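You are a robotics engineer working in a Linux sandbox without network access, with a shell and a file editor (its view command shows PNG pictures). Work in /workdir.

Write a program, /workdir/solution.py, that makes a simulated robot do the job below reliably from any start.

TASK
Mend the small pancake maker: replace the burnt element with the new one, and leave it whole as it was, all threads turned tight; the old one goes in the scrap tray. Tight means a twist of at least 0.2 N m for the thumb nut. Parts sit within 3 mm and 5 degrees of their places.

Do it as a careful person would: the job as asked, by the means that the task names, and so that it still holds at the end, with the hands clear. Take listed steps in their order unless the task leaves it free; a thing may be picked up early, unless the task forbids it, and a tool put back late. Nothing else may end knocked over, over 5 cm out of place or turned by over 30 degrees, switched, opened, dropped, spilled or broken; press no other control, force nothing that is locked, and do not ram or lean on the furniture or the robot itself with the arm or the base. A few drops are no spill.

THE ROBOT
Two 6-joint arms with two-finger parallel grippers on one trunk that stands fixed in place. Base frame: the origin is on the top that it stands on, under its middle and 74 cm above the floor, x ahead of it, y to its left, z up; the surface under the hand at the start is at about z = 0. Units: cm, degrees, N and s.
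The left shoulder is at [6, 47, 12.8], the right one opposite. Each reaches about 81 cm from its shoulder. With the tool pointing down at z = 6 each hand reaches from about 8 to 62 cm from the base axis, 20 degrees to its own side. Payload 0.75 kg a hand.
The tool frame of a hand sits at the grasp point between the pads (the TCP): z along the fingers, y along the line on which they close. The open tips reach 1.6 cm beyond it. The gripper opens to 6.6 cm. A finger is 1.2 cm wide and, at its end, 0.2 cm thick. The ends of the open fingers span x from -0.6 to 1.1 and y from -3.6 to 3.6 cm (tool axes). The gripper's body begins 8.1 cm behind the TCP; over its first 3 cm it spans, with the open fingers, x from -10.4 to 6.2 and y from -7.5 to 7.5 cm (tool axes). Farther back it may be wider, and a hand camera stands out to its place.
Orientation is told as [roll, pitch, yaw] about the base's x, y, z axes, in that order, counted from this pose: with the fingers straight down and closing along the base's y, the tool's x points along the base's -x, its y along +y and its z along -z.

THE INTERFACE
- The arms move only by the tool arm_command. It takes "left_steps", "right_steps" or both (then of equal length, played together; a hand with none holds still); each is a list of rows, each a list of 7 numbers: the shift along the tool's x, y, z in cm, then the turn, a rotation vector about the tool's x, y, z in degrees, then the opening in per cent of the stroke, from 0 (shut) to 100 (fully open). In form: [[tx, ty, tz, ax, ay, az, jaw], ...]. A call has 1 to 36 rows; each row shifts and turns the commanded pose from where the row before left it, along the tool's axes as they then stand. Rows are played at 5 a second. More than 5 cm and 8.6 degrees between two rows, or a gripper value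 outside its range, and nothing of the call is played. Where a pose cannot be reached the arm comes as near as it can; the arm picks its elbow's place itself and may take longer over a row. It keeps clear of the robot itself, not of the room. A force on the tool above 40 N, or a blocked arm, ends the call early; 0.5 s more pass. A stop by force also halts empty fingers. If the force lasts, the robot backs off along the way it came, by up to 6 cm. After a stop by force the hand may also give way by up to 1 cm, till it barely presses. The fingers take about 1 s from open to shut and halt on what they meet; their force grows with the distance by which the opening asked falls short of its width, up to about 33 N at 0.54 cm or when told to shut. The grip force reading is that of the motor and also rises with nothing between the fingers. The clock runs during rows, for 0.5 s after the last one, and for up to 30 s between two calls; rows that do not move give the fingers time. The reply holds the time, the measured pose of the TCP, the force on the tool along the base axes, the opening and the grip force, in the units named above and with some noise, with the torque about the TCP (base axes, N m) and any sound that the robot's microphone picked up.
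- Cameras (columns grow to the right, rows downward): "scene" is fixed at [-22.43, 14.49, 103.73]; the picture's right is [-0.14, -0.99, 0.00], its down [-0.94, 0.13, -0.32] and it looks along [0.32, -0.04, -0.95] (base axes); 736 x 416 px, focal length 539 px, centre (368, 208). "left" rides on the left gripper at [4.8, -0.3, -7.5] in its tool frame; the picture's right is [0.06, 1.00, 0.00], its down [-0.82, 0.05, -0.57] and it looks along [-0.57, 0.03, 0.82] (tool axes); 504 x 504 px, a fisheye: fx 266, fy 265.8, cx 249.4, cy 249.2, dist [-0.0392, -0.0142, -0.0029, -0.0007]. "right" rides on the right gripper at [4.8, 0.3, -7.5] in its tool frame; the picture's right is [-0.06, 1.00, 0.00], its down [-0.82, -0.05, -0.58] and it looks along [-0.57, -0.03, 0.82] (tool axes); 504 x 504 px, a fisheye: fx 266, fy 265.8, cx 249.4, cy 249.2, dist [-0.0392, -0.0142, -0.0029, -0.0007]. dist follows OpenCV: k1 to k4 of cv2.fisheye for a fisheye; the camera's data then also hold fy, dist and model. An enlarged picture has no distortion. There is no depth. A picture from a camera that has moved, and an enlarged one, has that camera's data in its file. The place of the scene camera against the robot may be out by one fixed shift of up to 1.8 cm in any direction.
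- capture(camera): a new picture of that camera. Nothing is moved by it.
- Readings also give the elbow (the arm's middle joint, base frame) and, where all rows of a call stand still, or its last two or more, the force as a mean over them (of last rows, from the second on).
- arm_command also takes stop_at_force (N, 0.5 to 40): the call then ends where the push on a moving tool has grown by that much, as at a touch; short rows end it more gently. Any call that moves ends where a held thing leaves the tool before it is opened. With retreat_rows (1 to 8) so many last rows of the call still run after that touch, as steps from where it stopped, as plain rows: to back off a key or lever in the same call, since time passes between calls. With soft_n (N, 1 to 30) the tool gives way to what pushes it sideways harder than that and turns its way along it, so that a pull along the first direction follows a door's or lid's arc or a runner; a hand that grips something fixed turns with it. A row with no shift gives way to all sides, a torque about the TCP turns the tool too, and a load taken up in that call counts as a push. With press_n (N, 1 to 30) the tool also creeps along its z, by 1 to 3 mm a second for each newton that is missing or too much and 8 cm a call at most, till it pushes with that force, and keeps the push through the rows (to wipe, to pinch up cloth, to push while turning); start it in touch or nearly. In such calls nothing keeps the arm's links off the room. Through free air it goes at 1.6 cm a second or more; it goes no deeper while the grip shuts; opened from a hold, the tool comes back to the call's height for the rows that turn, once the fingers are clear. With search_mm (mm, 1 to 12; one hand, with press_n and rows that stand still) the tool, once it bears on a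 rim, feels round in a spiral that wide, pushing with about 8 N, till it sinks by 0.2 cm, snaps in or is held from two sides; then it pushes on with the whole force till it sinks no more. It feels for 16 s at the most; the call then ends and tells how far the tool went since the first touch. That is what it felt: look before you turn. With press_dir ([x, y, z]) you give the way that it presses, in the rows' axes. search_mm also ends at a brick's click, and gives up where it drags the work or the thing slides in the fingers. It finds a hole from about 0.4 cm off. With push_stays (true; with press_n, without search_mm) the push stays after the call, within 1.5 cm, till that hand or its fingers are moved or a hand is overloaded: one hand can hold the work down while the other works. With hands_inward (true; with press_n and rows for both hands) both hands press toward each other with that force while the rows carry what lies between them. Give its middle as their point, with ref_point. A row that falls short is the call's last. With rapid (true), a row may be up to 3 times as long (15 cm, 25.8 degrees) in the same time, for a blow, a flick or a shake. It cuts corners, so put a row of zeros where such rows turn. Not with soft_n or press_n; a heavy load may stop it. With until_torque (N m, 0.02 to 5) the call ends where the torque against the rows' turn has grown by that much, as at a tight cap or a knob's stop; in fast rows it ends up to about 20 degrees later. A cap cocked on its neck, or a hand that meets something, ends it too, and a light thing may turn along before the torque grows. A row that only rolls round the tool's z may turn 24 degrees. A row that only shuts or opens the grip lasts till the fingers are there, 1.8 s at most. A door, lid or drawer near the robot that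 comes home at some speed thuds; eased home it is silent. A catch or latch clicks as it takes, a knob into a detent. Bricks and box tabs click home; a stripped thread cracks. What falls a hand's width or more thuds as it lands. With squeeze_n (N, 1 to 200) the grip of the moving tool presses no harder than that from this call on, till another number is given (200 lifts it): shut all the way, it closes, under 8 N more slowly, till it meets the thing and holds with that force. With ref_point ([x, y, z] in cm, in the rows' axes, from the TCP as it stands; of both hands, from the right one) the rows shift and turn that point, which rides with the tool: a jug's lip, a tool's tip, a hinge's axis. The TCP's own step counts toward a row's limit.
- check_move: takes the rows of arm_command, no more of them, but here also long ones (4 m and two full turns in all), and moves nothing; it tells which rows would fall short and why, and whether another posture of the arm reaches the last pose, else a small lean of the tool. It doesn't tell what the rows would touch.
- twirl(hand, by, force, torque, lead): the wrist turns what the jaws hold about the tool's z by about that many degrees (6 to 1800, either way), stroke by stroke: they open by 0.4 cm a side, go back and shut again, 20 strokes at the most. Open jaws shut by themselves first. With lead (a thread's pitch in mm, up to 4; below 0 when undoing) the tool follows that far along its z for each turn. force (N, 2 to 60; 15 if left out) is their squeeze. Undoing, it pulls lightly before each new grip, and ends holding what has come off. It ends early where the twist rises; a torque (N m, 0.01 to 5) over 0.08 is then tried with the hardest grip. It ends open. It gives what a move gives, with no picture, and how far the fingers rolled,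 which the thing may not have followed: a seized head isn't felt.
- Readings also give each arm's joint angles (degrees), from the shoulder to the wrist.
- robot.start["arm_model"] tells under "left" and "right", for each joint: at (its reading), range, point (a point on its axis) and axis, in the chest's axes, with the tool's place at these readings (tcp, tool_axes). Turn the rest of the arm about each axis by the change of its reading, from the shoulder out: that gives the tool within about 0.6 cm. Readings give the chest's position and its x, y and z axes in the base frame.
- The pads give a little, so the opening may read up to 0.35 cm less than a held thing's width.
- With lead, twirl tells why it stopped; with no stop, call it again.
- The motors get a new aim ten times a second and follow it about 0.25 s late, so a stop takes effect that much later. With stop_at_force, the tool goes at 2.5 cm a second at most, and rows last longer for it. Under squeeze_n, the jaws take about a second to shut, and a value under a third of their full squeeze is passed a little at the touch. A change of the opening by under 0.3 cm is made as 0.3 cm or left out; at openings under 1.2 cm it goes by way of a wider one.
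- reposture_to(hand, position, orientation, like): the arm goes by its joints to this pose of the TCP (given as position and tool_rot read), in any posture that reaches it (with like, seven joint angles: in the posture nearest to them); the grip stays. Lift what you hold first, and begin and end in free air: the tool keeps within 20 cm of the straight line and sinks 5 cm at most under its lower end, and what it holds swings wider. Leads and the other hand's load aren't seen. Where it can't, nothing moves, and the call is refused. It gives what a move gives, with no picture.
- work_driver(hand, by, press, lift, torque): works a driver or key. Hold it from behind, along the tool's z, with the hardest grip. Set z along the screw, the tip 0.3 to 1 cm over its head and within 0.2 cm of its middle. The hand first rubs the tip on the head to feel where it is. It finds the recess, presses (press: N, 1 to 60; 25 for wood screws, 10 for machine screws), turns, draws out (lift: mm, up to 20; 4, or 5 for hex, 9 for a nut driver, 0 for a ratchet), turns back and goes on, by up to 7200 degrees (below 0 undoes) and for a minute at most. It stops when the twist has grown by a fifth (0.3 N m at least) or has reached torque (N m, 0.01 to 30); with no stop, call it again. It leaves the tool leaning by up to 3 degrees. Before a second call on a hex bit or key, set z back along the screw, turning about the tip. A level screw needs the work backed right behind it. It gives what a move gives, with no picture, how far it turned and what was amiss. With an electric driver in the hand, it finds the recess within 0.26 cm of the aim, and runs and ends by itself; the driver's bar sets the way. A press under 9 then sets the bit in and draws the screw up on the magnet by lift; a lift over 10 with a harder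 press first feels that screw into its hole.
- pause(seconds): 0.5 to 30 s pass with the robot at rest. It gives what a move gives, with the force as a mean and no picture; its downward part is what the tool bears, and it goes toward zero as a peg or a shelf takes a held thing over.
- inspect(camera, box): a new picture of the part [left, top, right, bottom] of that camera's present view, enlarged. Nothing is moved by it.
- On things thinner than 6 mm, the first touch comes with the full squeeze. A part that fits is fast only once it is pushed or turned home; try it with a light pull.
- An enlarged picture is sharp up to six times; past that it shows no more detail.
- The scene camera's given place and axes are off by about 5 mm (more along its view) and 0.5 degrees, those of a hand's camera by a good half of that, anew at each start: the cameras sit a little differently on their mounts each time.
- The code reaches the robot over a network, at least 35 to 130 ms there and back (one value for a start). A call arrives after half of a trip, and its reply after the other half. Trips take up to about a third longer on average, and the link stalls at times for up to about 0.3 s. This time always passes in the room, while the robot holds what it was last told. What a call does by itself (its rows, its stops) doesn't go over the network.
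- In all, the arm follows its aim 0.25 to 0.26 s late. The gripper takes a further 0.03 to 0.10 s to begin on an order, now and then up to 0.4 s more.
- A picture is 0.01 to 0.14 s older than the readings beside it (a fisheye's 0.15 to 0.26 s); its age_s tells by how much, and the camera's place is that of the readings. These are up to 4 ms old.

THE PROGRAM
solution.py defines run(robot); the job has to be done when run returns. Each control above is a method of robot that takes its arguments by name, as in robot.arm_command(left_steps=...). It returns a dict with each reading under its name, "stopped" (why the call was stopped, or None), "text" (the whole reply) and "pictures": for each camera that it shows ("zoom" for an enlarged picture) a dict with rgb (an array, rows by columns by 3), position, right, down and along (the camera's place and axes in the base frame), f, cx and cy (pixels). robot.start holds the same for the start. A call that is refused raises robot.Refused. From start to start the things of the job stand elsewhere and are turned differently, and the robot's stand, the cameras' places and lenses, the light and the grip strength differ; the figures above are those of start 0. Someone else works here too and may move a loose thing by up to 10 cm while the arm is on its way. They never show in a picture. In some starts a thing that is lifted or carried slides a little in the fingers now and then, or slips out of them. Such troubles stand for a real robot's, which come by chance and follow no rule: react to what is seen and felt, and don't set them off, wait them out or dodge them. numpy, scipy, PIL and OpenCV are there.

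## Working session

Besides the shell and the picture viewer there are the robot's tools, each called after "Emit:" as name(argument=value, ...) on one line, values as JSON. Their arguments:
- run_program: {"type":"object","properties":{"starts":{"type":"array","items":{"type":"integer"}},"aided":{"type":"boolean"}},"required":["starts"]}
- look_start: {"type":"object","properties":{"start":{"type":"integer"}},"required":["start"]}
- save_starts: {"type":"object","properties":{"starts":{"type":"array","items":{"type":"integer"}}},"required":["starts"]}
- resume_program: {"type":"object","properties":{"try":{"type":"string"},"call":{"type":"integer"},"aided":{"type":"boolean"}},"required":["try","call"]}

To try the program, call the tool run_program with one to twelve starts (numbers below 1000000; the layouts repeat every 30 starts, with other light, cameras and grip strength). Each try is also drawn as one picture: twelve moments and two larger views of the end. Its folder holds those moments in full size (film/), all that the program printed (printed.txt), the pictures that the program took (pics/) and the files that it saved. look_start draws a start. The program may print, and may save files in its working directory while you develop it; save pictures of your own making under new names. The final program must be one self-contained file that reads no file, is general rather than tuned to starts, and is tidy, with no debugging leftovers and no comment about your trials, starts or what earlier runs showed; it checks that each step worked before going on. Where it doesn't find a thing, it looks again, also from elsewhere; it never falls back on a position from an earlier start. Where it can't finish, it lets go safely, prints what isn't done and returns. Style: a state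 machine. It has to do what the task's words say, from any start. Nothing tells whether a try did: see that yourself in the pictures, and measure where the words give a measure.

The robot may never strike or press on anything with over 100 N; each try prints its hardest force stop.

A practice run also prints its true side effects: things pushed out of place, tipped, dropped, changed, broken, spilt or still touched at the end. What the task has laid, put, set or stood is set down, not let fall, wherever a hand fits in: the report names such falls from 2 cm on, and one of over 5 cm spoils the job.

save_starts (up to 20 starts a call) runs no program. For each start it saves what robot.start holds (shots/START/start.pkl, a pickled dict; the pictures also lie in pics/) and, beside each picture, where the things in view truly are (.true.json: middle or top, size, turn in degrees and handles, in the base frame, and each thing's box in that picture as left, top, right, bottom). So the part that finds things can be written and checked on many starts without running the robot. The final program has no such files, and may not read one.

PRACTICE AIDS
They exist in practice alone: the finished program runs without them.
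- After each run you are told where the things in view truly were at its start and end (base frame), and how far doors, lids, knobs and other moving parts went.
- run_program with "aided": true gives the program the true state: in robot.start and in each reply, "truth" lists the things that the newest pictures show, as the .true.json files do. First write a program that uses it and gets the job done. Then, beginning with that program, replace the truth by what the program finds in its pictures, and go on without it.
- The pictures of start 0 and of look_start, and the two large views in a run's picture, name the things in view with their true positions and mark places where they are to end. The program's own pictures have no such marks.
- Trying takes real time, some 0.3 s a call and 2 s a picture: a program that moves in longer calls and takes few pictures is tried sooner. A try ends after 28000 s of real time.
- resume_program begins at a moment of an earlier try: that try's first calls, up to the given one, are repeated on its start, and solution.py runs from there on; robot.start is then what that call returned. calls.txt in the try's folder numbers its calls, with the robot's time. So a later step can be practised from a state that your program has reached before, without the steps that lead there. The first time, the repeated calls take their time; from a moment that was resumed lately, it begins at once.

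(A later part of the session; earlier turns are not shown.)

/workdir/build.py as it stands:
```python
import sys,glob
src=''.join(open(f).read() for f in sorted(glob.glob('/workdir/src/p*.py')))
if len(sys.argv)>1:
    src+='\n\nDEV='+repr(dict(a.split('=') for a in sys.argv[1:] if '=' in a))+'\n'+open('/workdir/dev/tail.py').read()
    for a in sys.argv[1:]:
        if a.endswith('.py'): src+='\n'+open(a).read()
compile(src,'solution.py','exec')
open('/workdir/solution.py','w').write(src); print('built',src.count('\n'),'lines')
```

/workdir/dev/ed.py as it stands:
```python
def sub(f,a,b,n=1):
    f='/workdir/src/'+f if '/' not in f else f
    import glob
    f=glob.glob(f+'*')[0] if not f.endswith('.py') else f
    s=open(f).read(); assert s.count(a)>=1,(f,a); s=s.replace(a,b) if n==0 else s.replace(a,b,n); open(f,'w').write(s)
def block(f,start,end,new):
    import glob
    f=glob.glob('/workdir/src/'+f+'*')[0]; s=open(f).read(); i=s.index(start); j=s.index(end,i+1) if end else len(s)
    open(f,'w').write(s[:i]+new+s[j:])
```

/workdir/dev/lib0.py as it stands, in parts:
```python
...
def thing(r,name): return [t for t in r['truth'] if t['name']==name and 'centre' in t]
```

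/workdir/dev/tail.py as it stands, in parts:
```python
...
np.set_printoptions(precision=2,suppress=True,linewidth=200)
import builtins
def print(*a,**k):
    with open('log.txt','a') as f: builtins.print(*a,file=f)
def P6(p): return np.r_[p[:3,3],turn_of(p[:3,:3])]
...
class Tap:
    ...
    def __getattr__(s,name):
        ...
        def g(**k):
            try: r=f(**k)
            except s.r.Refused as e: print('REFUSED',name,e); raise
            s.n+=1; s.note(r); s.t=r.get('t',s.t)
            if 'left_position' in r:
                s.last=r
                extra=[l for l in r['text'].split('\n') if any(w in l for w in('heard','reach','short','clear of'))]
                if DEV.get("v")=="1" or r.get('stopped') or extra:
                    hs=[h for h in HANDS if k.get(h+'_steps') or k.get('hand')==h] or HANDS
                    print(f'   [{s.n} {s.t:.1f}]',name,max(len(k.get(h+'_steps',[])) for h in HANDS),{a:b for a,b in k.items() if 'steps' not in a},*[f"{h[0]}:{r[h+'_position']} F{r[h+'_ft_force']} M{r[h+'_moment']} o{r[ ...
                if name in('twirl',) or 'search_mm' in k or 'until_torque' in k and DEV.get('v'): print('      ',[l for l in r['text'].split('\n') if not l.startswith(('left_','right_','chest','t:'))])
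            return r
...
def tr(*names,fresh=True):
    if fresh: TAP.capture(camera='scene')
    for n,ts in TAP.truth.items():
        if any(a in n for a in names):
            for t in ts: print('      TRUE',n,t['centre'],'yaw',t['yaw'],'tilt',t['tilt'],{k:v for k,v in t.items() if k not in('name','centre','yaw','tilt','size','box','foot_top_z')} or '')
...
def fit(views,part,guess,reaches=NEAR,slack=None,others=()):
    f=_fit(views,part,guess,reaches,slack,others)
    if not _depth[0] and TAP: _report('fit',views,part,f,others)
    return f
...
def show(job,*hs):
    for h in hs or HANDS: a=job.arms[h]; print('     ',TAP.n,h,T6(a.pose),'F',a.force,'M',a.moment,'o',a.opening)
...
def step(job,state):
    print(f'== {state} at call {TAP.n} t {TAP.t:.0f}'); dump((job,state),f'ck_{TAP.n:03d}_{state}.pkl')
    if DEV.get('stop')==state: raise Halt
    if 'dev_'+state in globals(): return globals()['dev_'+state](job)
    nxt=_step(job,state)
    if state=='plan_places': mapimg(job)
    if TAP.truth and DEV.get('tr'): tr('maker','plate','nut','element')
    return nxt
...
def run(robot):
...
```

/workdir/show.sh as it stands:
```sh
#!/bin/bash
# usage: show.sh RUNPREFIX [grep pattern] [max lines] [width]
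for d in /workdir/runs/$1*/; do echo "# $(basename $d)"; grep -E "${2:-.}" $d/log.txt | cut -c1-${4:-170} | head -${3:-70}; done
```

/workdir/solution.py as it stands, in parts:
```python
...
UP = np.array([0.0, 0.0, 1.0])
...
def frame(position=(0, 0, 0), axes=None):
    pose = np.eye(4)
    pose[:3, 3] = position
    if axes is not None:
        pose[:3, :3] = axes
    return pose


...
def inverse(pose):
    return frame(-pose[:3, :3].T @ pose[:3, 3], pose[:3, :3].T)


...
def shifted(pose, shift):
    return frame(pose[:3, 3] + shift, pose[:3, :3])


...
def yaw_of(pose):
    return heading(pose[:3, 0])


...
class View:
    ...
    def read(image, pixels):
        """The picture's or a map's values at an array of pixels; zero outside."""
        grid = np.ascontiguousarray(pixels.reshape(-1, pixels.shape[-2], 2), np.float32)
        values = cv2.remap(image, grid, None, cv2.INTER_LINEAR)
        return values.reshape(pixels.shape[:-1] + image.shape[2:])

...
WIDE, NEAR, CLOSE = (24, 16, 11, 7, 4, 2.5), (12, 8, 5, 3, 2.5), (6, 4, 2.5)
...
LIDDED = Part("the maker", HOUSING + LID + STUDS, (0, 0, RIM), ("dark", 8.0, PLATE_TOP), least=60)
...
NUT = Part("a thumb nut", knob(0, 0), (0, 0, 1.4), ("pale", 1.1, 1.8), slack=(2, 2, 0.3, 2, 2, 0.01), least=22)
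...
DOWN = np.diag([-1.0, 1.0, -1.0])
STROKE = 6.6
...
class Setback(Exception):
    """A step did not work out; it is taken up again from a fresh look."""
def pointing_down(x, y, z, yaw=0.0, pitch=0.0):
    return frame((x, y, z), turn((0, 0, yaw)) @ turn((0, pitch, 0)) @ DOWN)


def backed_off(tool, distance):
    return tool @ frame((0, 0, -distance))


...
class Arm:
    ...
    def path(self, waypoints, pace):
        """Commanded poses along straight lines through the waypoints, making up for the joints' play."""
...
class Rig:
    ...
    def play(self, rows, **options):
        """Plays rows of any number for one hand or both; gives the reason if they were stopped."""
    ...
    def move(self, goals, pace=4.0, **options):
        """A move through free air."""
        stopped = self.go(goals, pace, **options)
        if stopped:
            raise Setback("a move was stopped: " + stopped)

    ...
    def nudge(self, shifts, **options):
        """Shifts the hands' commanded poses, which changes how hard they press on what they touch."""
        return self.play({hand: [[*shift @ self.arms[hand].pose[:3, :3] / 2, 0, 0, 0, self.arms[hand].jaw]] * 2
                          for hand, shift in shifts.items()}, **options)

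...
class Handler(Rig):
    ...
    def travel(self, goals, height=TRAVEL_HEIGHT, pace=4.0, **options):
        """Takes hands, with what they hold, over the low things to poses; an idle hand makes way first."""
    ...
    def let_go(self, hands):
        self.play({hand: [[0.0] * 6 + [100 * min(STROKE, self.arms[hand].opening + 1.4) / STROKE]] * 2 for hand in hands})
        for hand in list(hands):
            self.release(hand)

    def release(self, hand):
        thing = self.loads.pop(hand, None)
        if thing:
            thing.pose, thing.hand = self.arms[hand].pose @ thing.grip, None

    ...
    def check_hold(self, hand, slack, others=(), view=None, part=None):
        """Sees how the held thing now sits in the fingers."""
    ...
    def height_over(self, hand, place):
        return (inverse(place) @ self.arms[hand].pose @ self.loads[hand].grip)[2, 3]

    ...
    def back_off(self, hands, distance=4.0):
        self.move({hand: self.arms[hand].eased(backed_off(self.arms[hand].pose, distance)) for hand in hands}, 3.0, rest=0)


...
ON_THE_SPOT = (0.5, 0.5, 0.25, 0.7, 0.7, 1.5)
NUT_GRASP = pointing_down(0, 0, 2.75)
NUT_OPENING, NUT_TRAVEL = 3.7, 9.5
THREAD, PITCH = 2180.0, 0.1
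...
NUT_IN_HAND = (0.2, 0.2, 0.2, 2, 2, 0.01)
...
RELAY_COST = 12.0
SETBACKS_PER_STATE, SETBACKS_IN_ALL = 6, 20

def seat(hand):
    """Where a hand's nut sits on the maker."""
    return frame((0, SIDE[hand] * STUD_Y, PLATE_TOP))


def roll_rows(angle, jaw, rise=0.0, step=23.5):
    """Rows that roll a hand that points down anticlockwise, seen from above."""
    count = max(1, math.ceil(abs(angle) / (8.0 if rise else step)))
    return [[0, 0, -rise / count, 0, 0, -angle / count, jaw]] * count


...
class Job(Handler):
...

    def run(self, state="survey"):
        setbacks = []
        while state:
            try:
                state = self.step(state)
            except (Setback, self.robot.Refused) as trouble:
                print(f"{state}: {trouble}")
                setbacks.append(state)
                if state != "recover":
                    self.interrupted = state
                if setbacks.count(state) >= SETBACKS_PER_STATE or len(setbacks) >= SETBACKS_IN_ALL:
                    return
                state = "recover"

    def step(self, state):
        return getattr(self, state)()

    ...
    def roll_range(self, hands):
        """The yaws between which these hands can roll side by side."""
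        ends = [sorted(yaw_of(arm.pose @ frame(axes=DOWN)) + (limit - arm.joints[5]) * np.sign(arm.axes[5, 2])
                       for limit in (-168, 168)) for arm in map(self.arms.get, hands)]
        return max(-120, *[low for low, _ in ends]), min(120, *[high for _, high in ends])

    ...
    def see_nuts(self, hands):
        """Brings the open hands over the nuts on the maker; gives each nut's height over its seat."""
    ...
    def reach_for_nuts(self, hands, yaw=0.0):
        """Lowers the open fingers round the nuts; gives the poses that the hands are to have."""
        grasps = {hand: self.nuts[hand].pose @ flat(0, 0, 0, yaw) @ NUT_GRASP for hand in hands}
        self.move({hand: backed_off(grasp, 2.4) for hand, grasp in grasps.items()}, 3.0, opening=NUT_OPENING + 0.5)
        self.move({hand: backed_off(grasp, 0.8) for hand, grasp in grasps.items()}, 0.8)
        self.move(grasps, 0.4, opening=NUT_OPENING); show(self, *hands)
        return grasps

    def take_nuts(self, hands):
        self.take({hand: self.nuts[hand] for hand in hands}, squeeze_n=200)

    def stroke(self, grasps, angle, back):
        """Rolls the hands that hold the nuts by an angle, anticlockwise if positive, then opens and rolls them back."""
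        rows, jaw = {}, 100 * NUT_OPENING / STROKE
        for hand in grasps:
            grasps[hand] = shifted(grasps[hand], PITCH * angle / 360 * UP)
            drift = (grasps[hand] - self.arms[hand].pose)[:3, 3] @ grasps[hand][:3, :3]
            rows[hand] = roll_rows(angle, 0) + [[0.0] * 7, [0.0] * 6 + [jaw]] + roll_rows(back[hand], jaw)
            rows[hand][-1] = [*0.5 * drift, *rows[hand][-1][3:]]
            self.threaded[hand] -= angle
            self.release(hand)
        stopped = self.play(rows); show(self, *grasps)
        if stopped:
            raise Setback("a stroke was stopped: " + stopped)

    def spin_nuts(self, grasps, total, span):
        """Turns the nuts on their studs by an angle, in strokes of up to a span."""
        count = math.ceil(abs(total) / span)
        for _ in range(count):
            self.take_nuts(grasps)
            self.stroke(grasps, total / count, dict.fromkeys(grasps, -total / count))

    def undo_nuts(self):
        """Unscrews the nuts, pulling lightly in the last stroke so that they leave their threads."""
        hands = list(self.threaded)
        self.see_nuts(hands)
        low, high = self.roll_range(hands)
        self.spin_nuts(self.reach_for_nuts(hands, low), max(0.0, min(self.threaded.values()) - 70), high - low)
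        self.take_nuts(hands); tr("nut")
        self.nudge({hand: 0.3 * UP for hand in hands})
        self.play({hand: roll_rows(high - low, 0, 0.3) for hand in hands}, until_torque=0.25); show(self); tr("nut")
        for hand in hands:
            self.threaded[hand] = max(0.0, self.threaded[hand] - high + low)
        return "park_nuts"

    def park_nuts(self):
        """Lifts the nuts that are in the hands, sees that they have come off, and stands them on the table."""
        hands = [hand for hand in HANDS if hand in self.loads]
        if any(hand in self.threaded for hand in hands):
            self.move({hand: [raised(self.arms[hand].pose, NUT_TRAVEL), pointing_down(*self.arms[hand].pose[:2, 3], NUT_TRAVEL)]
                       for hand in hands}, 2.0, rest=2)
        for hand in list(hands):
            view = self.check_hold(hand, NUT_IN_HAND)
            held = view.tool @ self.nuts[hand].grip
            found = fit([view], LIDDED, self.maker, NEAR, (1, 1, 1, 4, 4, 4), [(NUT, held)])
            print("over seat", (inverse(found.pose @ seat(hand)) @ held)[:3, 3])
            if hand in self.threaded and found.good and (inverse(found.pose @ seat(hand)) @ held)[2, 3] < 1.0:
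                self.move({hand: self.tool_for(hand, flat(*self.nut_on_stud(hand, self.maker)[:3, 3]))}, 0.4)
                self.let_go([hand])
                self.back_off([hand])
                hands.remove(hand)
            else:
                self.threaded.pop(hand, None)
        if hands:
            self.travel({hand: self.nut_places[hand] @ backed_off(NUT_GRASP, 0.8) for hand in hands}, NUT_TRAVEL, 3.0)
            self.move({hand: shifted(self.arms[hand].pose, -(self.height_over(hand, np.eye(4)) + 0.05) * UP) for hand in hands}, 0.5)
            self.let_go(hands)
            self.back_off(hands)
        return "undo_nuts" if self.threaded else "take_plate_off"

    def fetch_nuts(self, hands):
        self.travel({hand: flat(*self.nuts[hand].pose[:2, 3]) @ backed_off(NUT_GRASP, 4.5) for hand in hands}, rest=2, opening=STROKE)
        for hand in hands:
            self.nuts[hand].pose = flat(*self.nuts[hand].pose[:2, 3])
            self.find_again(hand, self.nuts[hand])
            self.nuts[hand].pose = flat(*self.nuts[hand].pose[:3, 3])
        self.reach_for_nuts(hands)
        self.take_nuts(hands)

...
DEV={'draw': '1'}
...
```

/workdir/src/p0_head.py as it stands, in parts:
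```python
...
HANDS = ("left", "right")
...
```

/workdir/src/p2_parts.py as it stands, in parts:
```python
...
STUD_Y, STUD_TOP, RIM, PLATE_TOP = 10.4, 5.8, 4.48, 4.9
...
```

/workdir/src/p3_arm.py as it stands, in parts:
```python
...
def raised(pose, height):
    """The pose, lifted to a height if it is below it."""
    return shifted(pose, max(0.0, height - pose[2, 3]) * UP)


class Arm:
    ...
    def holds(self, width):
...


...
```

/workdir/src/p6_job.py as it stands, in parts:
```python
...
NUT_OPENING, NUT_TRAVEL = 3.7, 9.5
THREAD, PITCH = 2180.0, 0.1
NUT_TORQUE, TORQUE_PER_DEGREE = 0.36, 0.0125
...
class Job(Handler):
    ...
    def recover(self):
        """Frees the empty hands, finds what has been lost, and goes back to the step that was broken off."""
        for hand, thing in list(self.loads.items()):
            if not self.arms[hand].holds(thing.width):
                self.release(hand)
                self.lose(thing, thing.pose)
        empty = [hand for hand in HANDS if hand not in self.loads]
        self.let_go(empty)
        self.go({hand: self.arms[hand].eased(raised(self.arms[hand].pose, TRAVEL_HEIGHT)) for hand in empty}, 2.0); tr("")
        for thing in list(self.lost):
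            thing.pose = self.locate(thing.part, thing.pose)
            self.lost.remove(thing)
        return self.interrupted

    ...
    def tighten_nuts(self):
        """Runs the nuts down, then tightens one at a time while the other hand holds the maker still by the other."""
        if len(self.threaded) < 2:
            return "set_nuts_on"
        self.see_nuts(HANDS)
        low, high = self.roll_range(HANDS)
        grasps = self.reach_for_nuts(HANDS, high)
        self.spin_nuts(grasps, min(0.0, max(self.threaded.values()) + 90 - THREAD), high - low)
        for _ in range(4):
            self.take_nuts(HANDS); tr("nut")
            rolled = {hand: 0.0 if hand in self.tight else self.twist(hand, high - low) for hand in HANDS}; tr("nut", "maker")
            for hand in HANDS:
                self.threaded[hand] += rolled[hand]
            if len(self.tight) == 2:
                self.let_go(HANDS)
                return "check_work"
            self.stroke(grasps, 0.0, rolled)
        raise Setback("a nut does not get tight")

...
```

```bash
cd /workdir && for s in 101 100 107 103; do echo "# $s"; grep -E -B3 -A8 -m3 '^== park_nuts' runs/045_start$s/log.txt | grep -E 'left \[|right \[|over seat|TRUE thumb|==|stopped' | cut -c1-170 | head -24; done; du -sh runs/045* | tail -8; df -h /workdir | tail -1
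```

```text
# 101
      87 right [16.88  0.41  7.89 -0.15  0.21 99.28] F [-0.4  3.8 -4.7] M [ 0.22 -0.17 -0.05] o 2.41
      TRUE thumb nut [16.5, 21.4, 6.6] yaw 51.0 tilt 0 
      TRUE thumb nut [16.9, 0.6, 6.4] yaw 41.0 tilt 0 
== park_nuts at call 88 t 146
over seat [-0.12 -0.04  0.52]
over seat [-0.12  0.14  0.57]
== undo_nuts at call 97 t 171
      108 right [17.05 -0.05  8.    0.02 -0.07 99.8 ] F [-0.8  4.1 -8.6] M [ 0.39  0.14 -0.07] o 2.3
      TRUE thumb nut [16.6, 21.0, 6.4] yaw 54.0 tilt 0 
      TRUE thumb nut [17.0, 0.2, 6.4] yaw 34.0 tilt 0 
== park_nuts at call 109 t 190
over seat [-0.19 -0.03  0.6 ]
over seat [-0.1   0.19  0.56]
== undo_nuts at call 118 t 215
      129 right [18.05 -0.53  8.37 -0.23 -0.32 98.39] F [ 1.   4.  -5.2] M [ 0.35 -0.03 -0.07] o 2.3
      TRUE thumb nut [16.5, 20.6, 6.5] yaw 60.0 tilt 0 
      TRUE thumb nut [18.1, -0.2, 6.5] yaw 33.0 tilt 0 
== park_nuts at call 130 t 234
over seat [-0.28 -0.04  0.6 ]
over seat [-0.12  0.12  0.54]
== undo_nuts at call 139 t 259
# 100
      92 right [ 27.13   0.72   8.17  -0.11  -0.19 117.3 ] F [ 1.1  1.5 -2.2] M [ 0.4  -0.25  0.02] o 2.3
      TRUE thumb nut [26.5, 21.5, 6.4] yaw 96.0 tilt 0 
      TRUE thumb nut [26.8, 0.7, 6.4] yaw 93.0 tilt 0 
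== park_nuts at call 93 t 153
over seat [-0.12 -0.01  0.5 ]
over seat [-0.07  0.23  0.43]
== undo_nuts at call 104 t 182
      115 right [ 27.47   0.38   8.24  -0.09   0.04 117.39] F [-1.  -0.2 -3. ] M [ 0.38 -0.19 -0.03] o 2.3
      TRUE thumb nut [26.3, 21.1, 6.4] yaw 97.0 tilt 0 
      TRUE thumb nut [27.2, 0.3, 6.3] yaw 94.0 tilt 0 
== park_nuts at call 116 t 203
over seat [-0.12  0.09  0.51]
over seat [-0.05  0.24  0.43]
== undo_nuts at call 127 t 232
      138 right [ 27.93  -0.11   8.39  -0.18  -0.29 116.08] F [2.  4.6 2.4] M [ 0.27  0.02 -0.01] o 2.3
      TRUE thumb nut [26.0, 20.6, 6.3] yaw 95.0 tilt 0 
      TRUE thumb nut [27.7, -0.2, 6.3] yaw 93.0 tilt 0 
== park_nuts at call 139 t 252
over seat [-0.07  0.09  0.49]
over seat [-0.05  0.15  0.37]
== undo_nuts at call 150 t 280
# 107
      83 right [ 26.55   0.64   7.88   0.32   1.03 118.29] F [-0.8  1.9 -4.5] M [ 0.22 -0.06  0.  ] o 2.42
      TRUE thumb nut [26.1, 21.3, 6.5] yaw -45.0 tilt 0 
      TRUE thumb nut [26.5, 0.5, 6.4] yaw -75.0 tilt 0 
== park_nuts at call 84 t 146
   [85 148.2] arm_command 20 {} l:[27.14, 21.97, 10.09] F[0.8, 0.0, 0.8] M[0.14, 0.06, -0.01] o0.0 r:[26.65, 0.62, 8.6] F[0.4, -1.0, -6.1] M[0.13, -0.07, -0.04] o2.34 sto
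park_nuts: a move was stopped: stopped in row 6 (left hand): the held thing left the tool; the commanded pose is now the measured one
== recover at call 85 t 148
      TRUE thumb nut [26.2, 21.2, 6.1] yaw -43.0 tilt 4 
      TRUE thumb nut [26.3, 0.5, 7.5] yaw -100.0 tilt 4 
== park_nuts at call 90 t 156
over seat [-0.12  0.1   0.53]
== undo_nuts at call 96 t 172
      107 right [ 27.25   0.32   7.87  -0.38   0.25 116.78] F [ 0.5  2.8 -3.7] M [ 0.35 -0.17 -0.04] o 2.31
      TRUE thumb nut [25.8, 21.0, 6.5] yaw 177.0 tilt 0 
      TRUE thumb nut [27.1, 0.3, 6.4] yaw -84.0 tilt 0 
== park_nuts at call 108 t 192
over seat [-0.16 -0.01  0.64]
over seat [-0.14  0.15  0.58]
== undo_nuts at call 119 t 221
# 103
      92 right [ 26.08   1.11   8.18   0.24  -0.03 112.56] F [ 2.2  5.8 -0.2] M [ 0.07  0.13 -0.06] o 2.45
      TRUE thumb nut [26.5, 21.5, 6.4] yaw 116.0 tilt 0 
      TRUE thumb nut [27.0, 0.7, 6.3] yaw 76.0 tilt 0 
== park_nuts at call 93 t 150
over seat [-0.16 -0.01  0.5 ]
over seat [-0.07  0.09  0.48]
== undo_nuts at call 104 t 178
      115 right [ 26.26   0.63   8.02  -0.37   0.07 112.84] F [ 0.2  1.3 -3.5] M [ 0.28 -0.18 -0.03] o 2.3
      TRUE thumb nut [26.4, 21.1, 6.4] yaw 119.0 tilt 0 
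      TRUE thumb nut [27.2, 0.3, 6.3] yaw 88.0 tilt 0 
== park_nuts at call 116 t 198
over seat [-0.01  0.04  0.48]
over seat [-0.07  0.16  0.44]
== undo_nuts at call 127 t 226
      138 right [ 26.71   0.38   8.23   0.4   -0.29 112.32] F [ 1.8  3.8 -1.3] M [ 0.02 -0.08 -0.07] o 2.3
      TRUE thumb nut [25.5, 20.7, 6.4] yaw 128.0 tilt 0 
      TRUE thumb nut [27.6, 0.0, 6.4] yaw 90.0 tilt 0 
== park_nuts at call 139 t 247
over seat [-0.03  0.05  0.51]
over seat [-0.01  0.2   0.41]
== undo_nuts at call 150 t 275
324M	runs/045_start100
94M	runs/045_start101
264M	runs/045_start102
668M	runs/045_start103
44M	runs/045_start104
530M	runs/045_start105
2.1G	runs/045_start106
326M	runs/045_start107
/dev/vda        252G  7.0G   75G   9% /
```

```bash
cd /workdir && cat > /tmp/e.py <<'EOF'
import sys; sys.path.insert(0,'dev')
from ed import *
sub('p6','pointing_down(0, 0, 2.75)','pointing_down(0, 0, 2.85)')
sub('p6','NUT_OPENING, NUT_TRAVEL = 3.7, 9.5','NUT_OPENING, NUT_TRAVEL = 3.7, 9.7')
sub('p6','SETBACKS_PER_STATE, SETBACKS_IN_ALL = 6, 20','MOST_VISITS, MOST_STEPS = 8, 50')
block('p6','    def run(self, state','    def step(self','''    def run(self, state="survey"):
        visits = []
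        while state and len(visits) < MOST_STEPS and (state == "recover" or visits.count(state) < MOST_VISITS):
            visits.append(state)
            try:
                state = self.step(state)
            except (Setback, self.robot.Refused) as trouble:
                print(f"{state}: {trouble}")
                self.interrupted = self.interrupted if state == "recover" else state
                state = "recover"

''')
block('p6','    def stroke(self','    def spin_nuts','''    def stroke(self, grasps, angle, back):
        """Rolls the hands that hold the nuts by an angle, anticlockwise if positive, then opens and rolls them back."""
        rows, jaw = {}, 100 * NUT_OPENING / STROKE
        for hand in grasps:
            grasps[hand] = shifted(grasps[hand], PITCH * angle / 360 * UP)
            drift = (grasps[hand] - self.arms[hand].pose)[:3, 3] @ grasps[hand][:3, :3]
            rows[hand] = (roll_rows(angle, 0) + [[0.0] * 7, [0.0] * 6 + [jaw]] + roll_rows(back[hand], jaw)
                          + [[*0.5 * drift, 0, 0, 0, jaw]])
            self.release(hand)
        stopped = self.play(rows); show(self, *grasps)
        for hand in grasps:
            self.threaded[hand] -= angle
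        if stopped:
            raise Setback("a stroke was stopped: " + stopped)

''')
block('p6','    def undo_nuts','    def fetch_nuts','''    def undo_nuts(self):
        """Unscrews the nuts, pulling lightly in the last stroke so that they leave their threads."""
        hands = list(self.threaded)
        for hand, height in self.see_nuts(hands).items():
            self.threaded[hand] = max(self.threaded[hand], min(THREAD, THREAD - 360 * (height + 0.05) / PITCH))
        low, high = self.roll_range(hands)
        self.spin_nuts(self.reach_for_nuts(hands, low), max(0.0, min(self.threaded.values()) - 60), high - low)
        self.take_nuts(hands); tr("nut")
        self.nudge({hand: 0.3 * UP for hand in hands})
        self.play({hand: roll_rows(high - low - 64, 0) + roll_rows(64, 0, 0.3) for hand in hands}, until_torque=0.25); show(self); tr("nut")
        for hand in hands:
            self.threaded[hand] = max(0.0, self.threaded[hand] + low)
        self.nudge({hand: 0.4 * UP for hand in hands})
        self.play({hand: roll_rows(-yaw_of(self.arms[hand].pose @ frame(axes=DOWN)), 0) + [[0.0] * 7] for hand in hands}, until_torque=0.25)
        stuck = [hand for hand in hands if not self.is_off_its_stud(hand)]
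        self.nudge({hand: -0.8 * UP for hand in stuck})
        self.let_go(stuck)
        self.back_off(stuck)
        self.threaded = {hand: self.threaded[hand] for hand in stuck}
        return "park_nuts"

    def is_off_its_stud(self, hand):
        view = self.check_hold(hand, NUT_IN_HAND)
        held = view.tool @ self.nuts[hand].grip
        found = fit([view], LIDDED, self.maker, NEAR, (1, 1, 1, 3, 3, 3), [(NUT, held)])
        print("over seat", (inverse(found.pose @ seat(hand)) @ held)[:3, 3])
        return (inverse((found.pose if found.good else self.maker) @ seat(hand)) @ held)[2, 3] > 0.95

    def park_nuts(self):
        """Stands the nuts that are in the hands on the table."""
        hands = list(self.loads)
        self.travel({hand: self.nut_places[hand] @ backed_off(NUT_GRASP, 0.8) for hand in hands}, NUT_TRAVEL, 3.0)
        self.move({hand: shifted(self.arms[hand].pose, -(self.height_over(hand, np.eye(4)) + 0.05) * UP) for hand in hands}, 0.5)
        self.let_go(hands)
        self.back_off(hands)
        return "undo_nuts" if self.threaded else "take_plate_off"

''')
sub('dev/tail.py','''            try: r=f(**k)''','''            if time.time()-T0>float(DEV.get('real',1500)) or s.t>1100: print('TIME GUARD'); raise Halt
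            try: r=f(**k)''') if 0 else None
s=open('dev/tail.py').read()
s=s.replace("            try: r=f(**k)","            if time.time()-T0>float(DEV.get('real',1600)) or s.t>1100: print('TIME GUARD'); raise Halt\n            try: r=f(**k)")
s=s.replace("import builtins\n","import builtins\nT0=time.time()\n",1)
s=s.replace("            except s.r.Refused as e: print('REFUSED',name,e); raise","            except s.r.Refused as e: print('REFUSED',name,e); raise Halt")
s=s.replace("    if DEV.get('stop')==state: raise Halt","    job.nrec=getattr(job,'nrec',0)+(state=='recover')\n    if DEV.get('stop')==state or job.nrec>int(DEV.get('rec',6)): raise Halt")
open('dev/tail.py','w').write(s)
EOF
python3 /tmp/e.py; python3 build.py draw=1; grep -n "TIME GUARD" solution.py | cut -c1-80
```

```text
built 1741 lines
1641:            if time.time()-T0>float(DEV.get('real',1600)) or s.t>1100: prin
```

Emit:
run_program(starts=[100,101,102,103], aided=true)

```text
start 100: the program ran to its end; ended at 217 s after 112 calls; force stops 0; side effects: none; picture: runs/046_start100/film.png
truly, at the start (base frame, cm): well plate middle [27.0, 11.0, 4.2], turned -90.0 degrees; new element middle [11.5, -19.5, 1.3], turned -117.0 degrees; thumb nut middle [27.0, 21.4, 6.0], turned -90.0 degrees; thumb nut middle [27.0, 0.6, 6.0], turned -90.0 degrees; scrap tray top [37.0, -16.5, 0.4], turned -90.0 degrees; leaflet middle [51.9, 21.9, 13.3], turned -83.0 degrees; small pancake maker middle [26.8, 11.0, 2.9], turned -90.0 degrees; scrap tray middle [37.0, -16.5, 1.8], turned -90.0 degrees; card insert middle [18.1, -15.7, 1.4], turned -85.0 degrees
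truly, at the end (base frame, cm): well plate middle [26.9, 10.8, 4.2], turned -90.0 degrees; new element middle [11.5, -19.5, 1.3], turned -117.0 degrees; thumb nut middle [20.4, 2.6, 1.2], turned -76.0 degrees; scrap tray top [37.0, -16.5, 0.4], turned -90.0 degrees; card insert middle [18.1, -15.7, 1.4], turned -85.0 degrees; small pancake maker middle [26.8, 10.8, 2.9], turned -90.0 degrees; scrap tray middle [37.0, -16.5, 1.8], turned -90.0 degrees; leaflet middle [51.9, 21.9, 13.3], turned -83.0 degrees
attr(self, state)()
           ~~~~~~~~~~~~~~~~~~~~^^
  File "solution.py", line 1275, in undo_nuts
    low, high = self.roll_range(hands)
                ~~~~~~~~~~~~~~~^^^^^^^
  File "solution.py", line 1215, in roll_range
    return max(-120, *[low for low, _ in ends]), min(120, *[high for _, high in ends])
           ~~~^^^^^^^^^^^^^^^^^^^^^^^^^^^^^^^^^
TypeError: 'int' object is not iterable

END 112

start 101: the program ran to its end; ended at 149 s after 75 calls; force stops 0; side effects: none; picture: runs/046_start101/film.png
truly, at the start (base frame, cm): well plate middle [17.0, 11.0, 4.2], turned -90.0 degrees; new element middle [4.9, -22.9, 1.3], turned -23.0 degrees; thumb nut middle [17.0, 21.4, 6.0], turned -90.0 degrees; thumb nut middle [17.0, 0.6, 6.0], turned -90.0 degrees; scrap tray top [27.0, -16.5, 0.4], turned -90.0 degrees; leaflet middle [44.9, 24.8, 13.3], turned -92.0 degrees; scrap tray middle [27.0, -16.5, 1.8], turned -90.0 degrees; small pancake maker middle [16.8, 11.0, 2.9], turned -90.0 degrees; card insert middle [9.5, -14.5, 1.4], turned -85.0 degrees
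truly, at the end (base frame, cm): well plate middle [16.9, 10.9, 4.2], turned -90.0 degrees; new element middle [4.9, -22.9, 1.3], turned -23.0 degrees; thumb nut middle [22.9, 21.5, 1.1], turned -24.0 degrees; thumb nut middle [26.8, -2.8, 1.2], turned -123.0 degrees; scrap tray top [27.0, -16.5, 0.4], turned -90.0 degrees; scrap tray middle [27.0, -16.5, 1.8], turned -90.0 degrees; small pancake maker middle [16.7, 11.0, 2.9], turned -90.0 degrees; card insert middle [9.5, -14.5, 1.4], turned -85.0 degrees; leaflet middle [44.9, 24.8, 13.3], turned -92.0 degrees
attr(self, state)()
           ~~~~~~~~~~~~~~~~~~~~^^
  File "solution.py", line 1275, in undo_nuts
    low, high = self.roll_range(hands)
                ~~~~~~~~~~~~~~~^^^^^^^
  File "solution.py", line 1215, in roll_range
    return max(-120, *[low for low, _ in ends]), min(120, *[high for _, high in ends])
           ~~~^^^^^^^^^^^^^^^^^^^^^^^^^^^^^^^^^
TypeError: 'int' object is not iterable

END 75

start 102: the program ran to its end; ended at 170 s after 87 calls; force stops 0; side effects: none; picture: runs/046_start102/film.png
truly, at the start (base frame, cm): well plate middle [32.0, 6.0, 4.2], turned -90.0 degrees; new element middle [15.2, -21.9, 1.5], turned 172.0 degrees; thumb nut middle [32.0, 16.4, 6.0], turned -90.0 degrees; thumb nut middle [32.0, -4.4, 6.0], turned -90.0 degrees; scrap tray top [42.0, -21.5, 0.4], turned -90.0 degrees; card insert middle [14.8, -12.8, 1.4], turned -94.0 degrees; small pancake maker middle [31.8, 6.0, 2.9], turned -90.0 degrees; scrap tray middle [42.0, -21.5, 1.8], turned -90.0 degrees; leaflet middle [55.2, 21.1, 13.3], turned -89.0 degrees
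truly, at the end (base frame, cm): well plate middle [31.9, 5.9, 4.2], turned -91.0 degrees; new element middle [15.2, -21.9, 1.5], turned 172.0 degrees; thumb nut middle [41.9, 18.8, 1.2], turned -174.0 degrees; thumb nut middle [35.6, -3.9, 1.1], turned 162.0 degrees; scrap tray top [42.0, -21.5, 0.4], turned -90.0 degrees; card insert middle [14.8, -12.8, 1.4], turned -94.0 degrees; scrap tray middle [42.0, -21.5, 1.8], turned -90.0 degrees; small pancake maker middle [31.7, 5.9, 2.9], turned -91.0 degrees; leaflet middle [55.2, 21.1, 13.3], turned -89.0 degrees
attr(self, state)()
           ~~~~~~~~~~~~~~~~~~~~^^
  File "solution.py", line 1275, in undo_nuts
    low, high = self.roll_range(hands)
                ~~~~~~~~~~~~~~~^^^^^^^
  File "solution.py", line 1215, in roll_range
    return max(-120, *[low for low, _ in ends]), min(120, *[high for _, high in ends])
           ~~~^^^^^^^^^^^^^^^^^^^^^^^^^^^^^^^^^
TypeError: 'int' object is not iterable

END 87

start 103: the program ran to its end; ended at 150 s after 76 calls; force stops 0; side effects: none; picture: runs/046_start103/film.png
truly, at the start (base frame, cm): well plate middle [27.0, 11.0, 4.2], turned -90.0 degrees; new element middle [7.3, -13.0, 2.1], turned -89.0 degrees; thumb nut middle [27.0, 21.4, 6.0], turned -90.0 degrees; thumb nut middle [27.0, 0.6, 6.0], turned -90.0 degrees; scrap tray top [37.0, -16.5, 0.4], turned -90.0 degrees; scrap tray middle [37.0, -16.5, 1.8], turned -90.0 degrees; leaflet middle [49.7, 22.1, 13.3], turned -84.0 degrees; small pancake maker middle [26.8, 11.0, 2.9], turned -90.0 degrees; card insert middle [7.6, -13.0, 1.4], turned -89.0 degrees
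truly, at the end (base frame, cm): well plate middle [26.9, 11.0, 4.2], turned -90.0 degrees; new element middle [7.3, -13.0, 2.1], turned -89.0 degrees; thumb nut middle [30.9, 22.3, 1.2], turned 59.0 degrees; thumb nut middle [27.5, 2.7, 6.2], turned -3.0 degrees; scrap tray top [37.0, -16.5, 0.4], turned -90.0 degrees; small pancake maker middle [26.7, 11.0, 2.9], turned -90.0 degrees; card insert middle [7.6, -13.0, 1.4], turned -89.0 degrees; scrap tray middle [37.0, -16.5, 1.8], turned -90.0 degrees; leaflet middle [49.7, 22.1, 13.3], turned -84.0 degrees
attr(self, state)()
           ~~~~~~~~~~~~~~~~~~~~^^
  File "solution.py", line 1275, in undo_nuts
    low, high = self.roll_range(hands)
                ~~~~~~~~~~~~~~~^^^^^^^
  File "solution.py", line 1215, in roll_range
    return max(-120, *[low for low, _ in ends]), min(120, *[high for _, high in ends])
           ~~~^^^^^^^^^^^^^^^^^^^^^^^^^^^^^^^^^
TypeError: 'int' object is not iterable

END 76
```

```bash
cd /workdir; ./show.sh 046 '^==|^[a-z_]+: |over seat|stopped|REFUSED|GUARD|Error|END|mended' 50 150
```

```text
# 046_start100
== survey at call 0 t 0
== plan_places at call 16 t 15
== undo_nuts at call 16 t 15
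over seat [0.46 0.43 0.89]
over seat [0.1  0.06 0.32]
== park_nuts at call 55 t 118
== undo_nuts at call 57 t 124
undo_nuts: a nut is not on its stud
== recover at call 59 t 127
== undo_nuts at call 84 t 176
over seat [-0.32  0.08  0.93]
== park_nuts at call 101 t 199
== undo_nuts at call 102 t 202
undo_nuts: a nut is not on its stud
== recover at call 104 t 205
== undo_nuts at call 110 t 214
TypeError: 'int' object is not iterable
END call 112 t 216.8 real 361
# 046_start101
== survey at call 0 t 0
== plan_places at call 16 t 15
== undo_nuts at call 16 t 15
over seat [0.51 0.25 1.06]
over seat [ 0.58 -0.31  0.91]
== park_nuts at call 59 t 121
== undo_nuts at call 64 t 130
undo_nuts: a nut is not on its stud
== recover at call 67 t 136
== undo_nuts at call 73 t 146
TypeError: 'int' object is not iterable
END call 75 t 149.0 real 274
# 046_start102
== survey at call 0 t 0
== plan_places at call 16 t 15
== undo_nuts at call 16 t 15
over seat [0.33 0.3  0.78]
over seat [ 0.55 -0.26  0.83]
== park_nuts at call 55 t 118
== undo_nuts at call 57 t 122
undo_nuts: a nut is not on its stud
== recover at call 59 t 125
== undo_nuts at call 71 t 141
undo_nuts: a nut is not on its stud
== recover at call 74 t 147
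== undo_nuts at call 85 t 166
TypeError: 'int' object is not iterable
END call 87 t 169.7 real 293
# 046_start103
== survey at call 0 t 0
== plan_places at call 16 t 15
== undo_nuts at call 16 t 15
over seat [0.22 0.16 0.87]
over seat [ 0.01 -0.06  0.86]
== park_nuts at call 55 t 117
== undo_nuts at call 57 t 122
undo_nuts: a nut is not on its stud
== recover at call 59 t 125
== undo_nuts at call 65 t 132
undo_nuts: a nut is not on its stud
== recover at call 68 t 139
== undo_nuts at call 74 t 147
TypeError: 'int' object is not iterable
END call 76 t 150.1 real 265
```

```bash
cd /workdir && for s in 100 101 102 103; do echo "# $s"; awk '/^== park_nuts/{exit} {print}' runs/046_start$s/log.txt | tail -15 | grep -v 'fit ' | cut -c1-150; done; awk '/^== park_nuts/{exit} {print}' runs/046_start100/log.txt | grep -E '  (left|right) \[|[0-9] (left|right) \[' | cut -c1-120
```

```text
# 100
      41 right [ 27.47   0.49   8.17  -0.82  -0.38 -99.46] F [1.3 2.2 0.8] M [-0.1   0.03  0.01] o 3.74
      43 left [ 27.58  21.39   8.32   0.24   0.63 -99.72] F [ 0.  -0.2  0.8] M [-0.03  0.    0.  ] o 3.67
      43 right [ 27.46   0.4    8.2   -1.14  -0.51 -99.04] F [-2.  -1.8 -0.5] M [-0.05  0.    0.07] o 3.74
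      TRUE thumb nut [27.1, 21.4, 6.6] yaw -97.0 tilt 0 
      TRUE thumb nut [26.6, 0.6, 6.5] yaw -37.0 tilt 0 
      47 left [ 27.26  21.39   8.46   1.46  -0.48 117.19] F [-1.4 -1.8 -3.5] M [-0.1  -0.04  0.03] o 2.48
      47 right [ 27.05   0.74   8.51   0.18   1.27 118.41] F [-1.3  1.4 -7.7] M [-0.04 -0.03 -0.02] o 2.3
      TRUE thumb nut [27.0, 21.4, 6.7] yaw 121.0 tilt 2 
      TRUE thumb nut [26.8, 0.6, 6.7] yaw -177.0 tilt 1 
over seat [0.46 0.43 0.89]
over seat [0.1  0.06 0.32]
# 101
      45 right [ 17.3    0.17   8.19  -0.68  -0.72 -86.96] F [ 0.2 -0.3  0.2] M [-0.06  0.   -0.01] o 3.67
      47 left [ 17.88  21.25   8.28   0.11   0.88 -87.05] F [-0.4  0.3 -0.9] M [-0.09  0.01  0.05] o 3.71
      47 right [ 17.37   0.13   8.21  -0.76  -0.64 -86.86] F [-1.  -2.7 -1.5] M [ 0.09  0.01 -0.05] o 3.71
      TRUE thumb nut [16.9, 21.4, 6.6] yaw -111.0 tilt 0 
      TRUE thumb nut [16.7, 0.6, 6.6] yaw -178.0 tilt 0 
      51 left [17.82 21.34  8.6   1.36 -0.44 99.81] F [-0.4  0.8 -2.1] M [-0.09 -0.06 -0.02] o 2.3
      51 right [ 17.18   0.16   8.57  -0.52   1.06 100.01] F [-0.5 -1.7 -0.5] M [ 0.11 -0.05 -0.03] o 2.48
      TRUE thumb nut [17.4, 21.6, 6.9] yaw 77.0 tilt 2 
      TRUE thumb nut [17.2, 0.4, 6.9] yaw 8.0 tilt 1 
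over seat [0.51 0.25 1.06]
over seat [ 0.58 -0.31  0.91]
# 102
      43 left [  31.47   16.15    8.25   -0.42    0.91 -112.36] F [ 0.8 -0.9 -0.4] M [ 0.06  0.07 -0.02] o 3.68
      43 right [  31.32   -5.      8.24   -0.63   -0.64 -112.4 ] F [ 0.4  2.2 -0.1] M [-0.11  0.1   0.  ] o 3.72
      TRUE thumb nut [32.0, 16.3, 6.6] yaw -126.0 tilt 0 
      TRUE thumb nut [31.8, -4.5, 6.6] yaw -154.0 tilt 0 
      47 left [ 31.41  16.01   8.55   1.04   0.01 115.52] F [ 0.7 -0.7 -1.2] M [-0.02 -0.01  0.02] o 2.36
      47 right [ 30.99  -4.96   8.36   0.01   1.36 115.88] F [-2.8 -1.4 -1.5] M [ 0.1  -0.02 -0.01] o 2.48
      TRUE thumb nut [32.1, 16.5, 6.9] yaw 102.0 tilt 2 
      TRUE thumb nut [31.8, -4.5, 6.7] yaw 74.0 tilt 2 
over seat [0.33 0.3  0.78]
over seat [ 0.55 -0.26  0.83]
   [54 116.4] arm_command 2 {} l:[31.97, 15.68, 8.37] F[0.0, 0.0, 0.0] M[-0.01, 0.01, 0.01] o3.76 r:[31.87, -3.91, 8.6] F[2.1, 1.3, 2.1] M[-0.08, 0.05
# 103
      41 right [  25.75    1.09    8.11   -0.45   -0.88 -100.7 ] F [-0.2  0.7  0.4] M [-0.04 -0.03 -0.01] o 3.7
      43 left [  26.32   21.77    8.38   -0.57    0.55 -101.59] F [-0.7  0.4 -0.4] M [-0.03 -0.04  0.02] o 3.73
      43 right [  25.81    1.12    8.29   -0.45   -0.88 -100.78] F [-0.1 -0.8  0.5] M [ 0.02 -0.03 -0.01] o 3.7
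      TRUE thumb nut [27.0, 21.4, 6.6] yaw -124.0 tilt 0 
      TRUE thumb nut [26.8, 0.6, 6.6] yaw -147.0 tilt 0 
      47 left [ 26.22  21.82   8.62   1.5    0.3  113.51] F [ 0.5 -1.6 -1.1] M [-0.07  0.01  0.03] o 2.3
      47 right [ 25.95   0.91   8.41  -0.92   1.12 113.87] F [-0.7 -1.  -2. ] M [ 0.15 -0.03 -0.01] o 2.48
      TRUE thumb nut [27.0, 21.4, 6.8] yaw 91.0 tilt 2 
      TRUE thumb nut [26.8, 0.6, 6.7] yaw 67.0 tilt 2 
over seat [0.22 0.16 0.87]
over seat [ 0.01 -0.06  0.86]
      23 left [  27.19   21.36    7.73   -0.15    0.02 -100.34] F [ 0.  -1.1  1.3] M [ 0.06  0.06 -0.05] o 3.71
      23 right [  27.18    0.68    7.95    0.24    0.06 -100.12] F [-1.2  1.1  1.7] M [-0.09  0.08 -0.01] o 3.71
      25 left [ 27.1   21.58   7.5    0.16   0.72 -99.84] F [ 0.9 -0.2  0.4] M [-0.11 -0.06  0.04] o 3.74
      25 right [  27.06    0.48    7.47   -0.37   -0.28 -100.12] F [-2.  -3.5  0. ] M [ 0.06 -0.06  0.01] o 3.71
      27 left [ 27.05  21.75   7.5    0.04   1.22 -99.94] F [-0.8  1.3 -1.1] M [-0.09 -0.05  0.01] o 3.74
      27 right [ 26.95   0.42   7.44  -0.67  -0.25 -99.73] F [-1.8 -5.1 -1. ] M [ 0.11 -0.02  0.  ] o 3.67
      29 left [ 27.    21.63   7.57   0.13   1.28 -99.63] F [-1.3  1.5 -1.5] M [-0.01 -0.09 -0.03] o 3.71
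      29 right [  26.91    0.61    7.51   -0.65   -0.49 -100.  ] F [-1.3 -4.1 -2. ] M [ 0.13 -0.03  0.01] o 3.71
      31 left [ 27.22  21.45   7.88   0.34   0.86 -99.83] F [-1.7  1.2 -0.5] M [-0.08 -0.03  0.  ] o 3.67
      31 right [ 26.87   0.66   7.64  -0.95  -0.45 -99.59] F [-1.5 -2.6 -1.6] M [0.13 0.01 0.01] o 3.74
      33 left [  27.36   21.57    7.97    0.19    1.05 -100.13] F [-0.9  1.2  0.5] M [0.06 0.02 0.  ] o 3.67
      33 right [ 27.07   0.68   7.9   -0.87  -0.54 -99.56] F [-1.9 -3.7 -0.1] M [ 0.01 -0.04  0.02] o 3.67
      35 left [  27.46   21.44    8.15    0.11    0.97 -100.02] F [-1.2  2.4  0. ] M [-0.01 -0.04  0.  ] o 3.67
      35 right [ 27.25   0.72   8.03  -0.47  -0.5  -99.76] F [ 0.3  0.5 -0.6] M [0.05 0.01 0.01] o 3.71
      37 left [ 27.59  21.4    8.27   0.27   0.95 -99.62] F [-0.9  2.   0.5] M [-0.08 -0.04 -0.01] o 3.71
      37 right [ 27.27   0.67   8.05  -0.77  -0.47 -99.45] F [ 0.  -0.4 -0.5] M [ 0.13 -0.01 -0.02] o 3.71
      39 left [ 27.61  21.46   8.3    0.27   0.96 -99.92] F [-0.2  0.1  0.5] M [0.02 0.06 0.08] o 3.71
      39 right [ 27.42   0.55   8.15  -0.69  -0.56 -99.55] F [-1.4 -1.5 -1.8] M [ 0.05 -0.06  0.03] o 3.71
      41 left [  27.63   21.43    8.32    0.24    0.64 -100.02] F [ 0.3 -0.1  0.5] M [-0.06  0.04  0.02] o 3.71
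      41 right [ 27.47   0.49   8.17  -0.82  -0.38 -99.46] F [1.3 2.2 0.8] M [-0.1   0.03  0.01] o 3.74
      43 left [ 27.58  21.39   8.32   0.24   0.63 -99.72] F [ 0.  -0.2  0.8] M [-0.03  0.    0.  ] o 3.67
      43 right [ 27.46   0.4    8.2   -1.14  -0.51 -99.04] F [-2.  -1.8 -0.5] M [-0.05  0.    0.07] o 3.74
      47 left [ 27.26  21.39   8.46   1.46  -0.48 117.19] F [-1.4 -1.8 -3.5] M [-0.1  -0.04  0.03] o 2.48
      47 right [ 27.05   0.74   8.51   0.18   1.27 118.41] F [-1.3  1.4 -7.7] M [-0.04 -0.03 -0.02] o 2.3
```

```bash
cd /workdir && cat > /tmp/e.py <<'EOF'
import sys; sys.path.insert(0,'dev')
from ed import *
sub('p6','NUT_OPENING, NUT_TRAVEL = 3.7, 9.7','NUT_OPENING, NUT_TRAVEL = 4.0, 9.7')
sub('p6','THREAD, PITCH = 2180.0, 0.1','THREAD, PITCH, FACET = 2180.0, 0.1, 45.0')
block('p6','    def stroke(self','    def park_nuts','''    def stroke(self, grasps, angle, back, drifts):
        """Rolls the hands that hold the nuts by an angle, anticlockwise if positive, then opens and rolls them back."""
        rows, jaw = {}, 100 * NUT_OPENING / STROKE
        for hand in grasps:
            rise = PITCH * angle / 360 * UP
            grasps[hand] = shifted(grasps[hand], rise)
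            rows[hand] = (roll_rows(angle, 0) + [[0.0] * 7, [0.0] * 6 + [jaw]] + roll_rows(back[hand], jaw)
                          + [[*(rise + 0.5 * drifts[hand]) @ grasps[hand][:3, :3], 0, 0, 0, jaw]])
            self.release(hand)
        stopped = self.play(rows); show(self, *grasps)
        for hand in grasps:
            self.threaded[hand] -= angle
        if stopped:
            raise Setback("a stroke was stopped: " + stopped)

    def spin_nuts(self, grasps, total, span):
        """Turns the nuts on their studs by about an angle, in strokes of whole facets so that no grip twists them."""
        while abs(total) >= FACET:
            angle = math.copysign(min(abs(total), span) // FACET * FACET, total)
            drifts = {hand: (grasp - self.arms[hand].pose)[:3, 3] for hand, grasp in grasps.items()}
            self.take_nuts(grasps)
            self.stroke(grasps, angle, dict.fromkeys(grasps, -angle), drifts)
            total -= angle

    def undo_nuts(self):
        """Unscrews the nuts, pulling lightly in the last stroke so that they leave their threads."""
        hands = list(self.threaded)
        if not hands:
            return "take_plate_off"
        for hand, height in self.see_nuts(hands).items():
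            self.threaded[hand] = max(self.threaded[hand], min(THREAD, THREAD - 360 * (height + 0.05) / PITCH))
        low, high = self.roll_range(hands)
        self.spin_nuts(self.reach_for_nuts(hands, low), max(0.0, min(self.threaded.values()) - 20), high - low)
        self.take_nuts(hands); tr("nut")
        self.nudge({hand: 0.35 * UP for hand in hands})
        self.play({hand: roll_rows(32, 0, 0.25) + roll_rows(high - low - 32, 0) for hand in hands}, until_torque=0.25); show(self); tr("nut")
        for hand in hands:
            self.threaded[hand] = max(0.0, self.threaded[hand] + low)
        return "lift_nuts"

    def lift_nuts(self):
        """Lifts the nuts a little and sees whether they have left their studs; lets go of those that have not."""
        height, hands = PLATE_TOP + 1.4 + NUT_GRASP[2, 3], list(self.loads)
        self.move({hand: raised(self.arms[hand].pose, height) for hand in hands}, 0.6, rest=0)
        self.play({hand: roll_rows(-yaw_of(self.arms[hand].pose @ frame(axes=DOWN)), 0) + [[0.0] * 7] for hand in hands})
        stuck = []
        for hand in hands:
            view = self.check_hold(hand, NUT_IN_HAND)
            held = view.tool @ self.nuts[hand].grip
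            found = fit([view], LIDDED, self.maker, NEAR, (1, 1, 1, 3, 3, 3), [(NUT, held)])
            print("over seat", (inverse(found.pose @ seat(hand)) @ held)[:3, 3]); show(self, hand)
            if found.good and (inverse(found.pose @ seat(hand)) @ held)[2, 3] < 0.8:
                stuck.append(hand)
            else:
                self.threaded.pop(hand, None)
        self.move({hand: shifted(self.arms[hand].pose, (0.5 - self.height_over(hand, self.maker @ seat(hand))) * UP) for hand in stuck}, 0.4)
        self.let_go(stuck)
        self.back_off(stuck)
        return "park_nuts"

''')
sub('p6','''        return "undo_nuts" if self.threaded else "take_plate_off"''','''        return "undo_nuts"''')
sub('p6','self.stroke(grasps, 0.0, rolled)','self.stroke(grasps, 0.0, rolled, dict.fromkeys(HANDS, 0.0))')
sub('p6','max(self.threaded.values()) + 90 - THREAD)','max(self.threaded.values()) + 70 - THREAD)')
sub('p6','''        for hand, thing in list(self.loads.items()):
            if not self.arms[hand].holds(thing.width):
''','''        for hand, thing in list(self.loads.items()):
            if hand in self.threaded and (self.interrupted != "lift_nuts" or not self.arms[hand].holds(thing.width)):
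                self.release(hand)
            elif not self.arms[hand].holds(thing.width):
''')
EOF
python3 /tmp/e.py; python3 build.py draw=1 rec=3
```

```text
built 1753 lines
```

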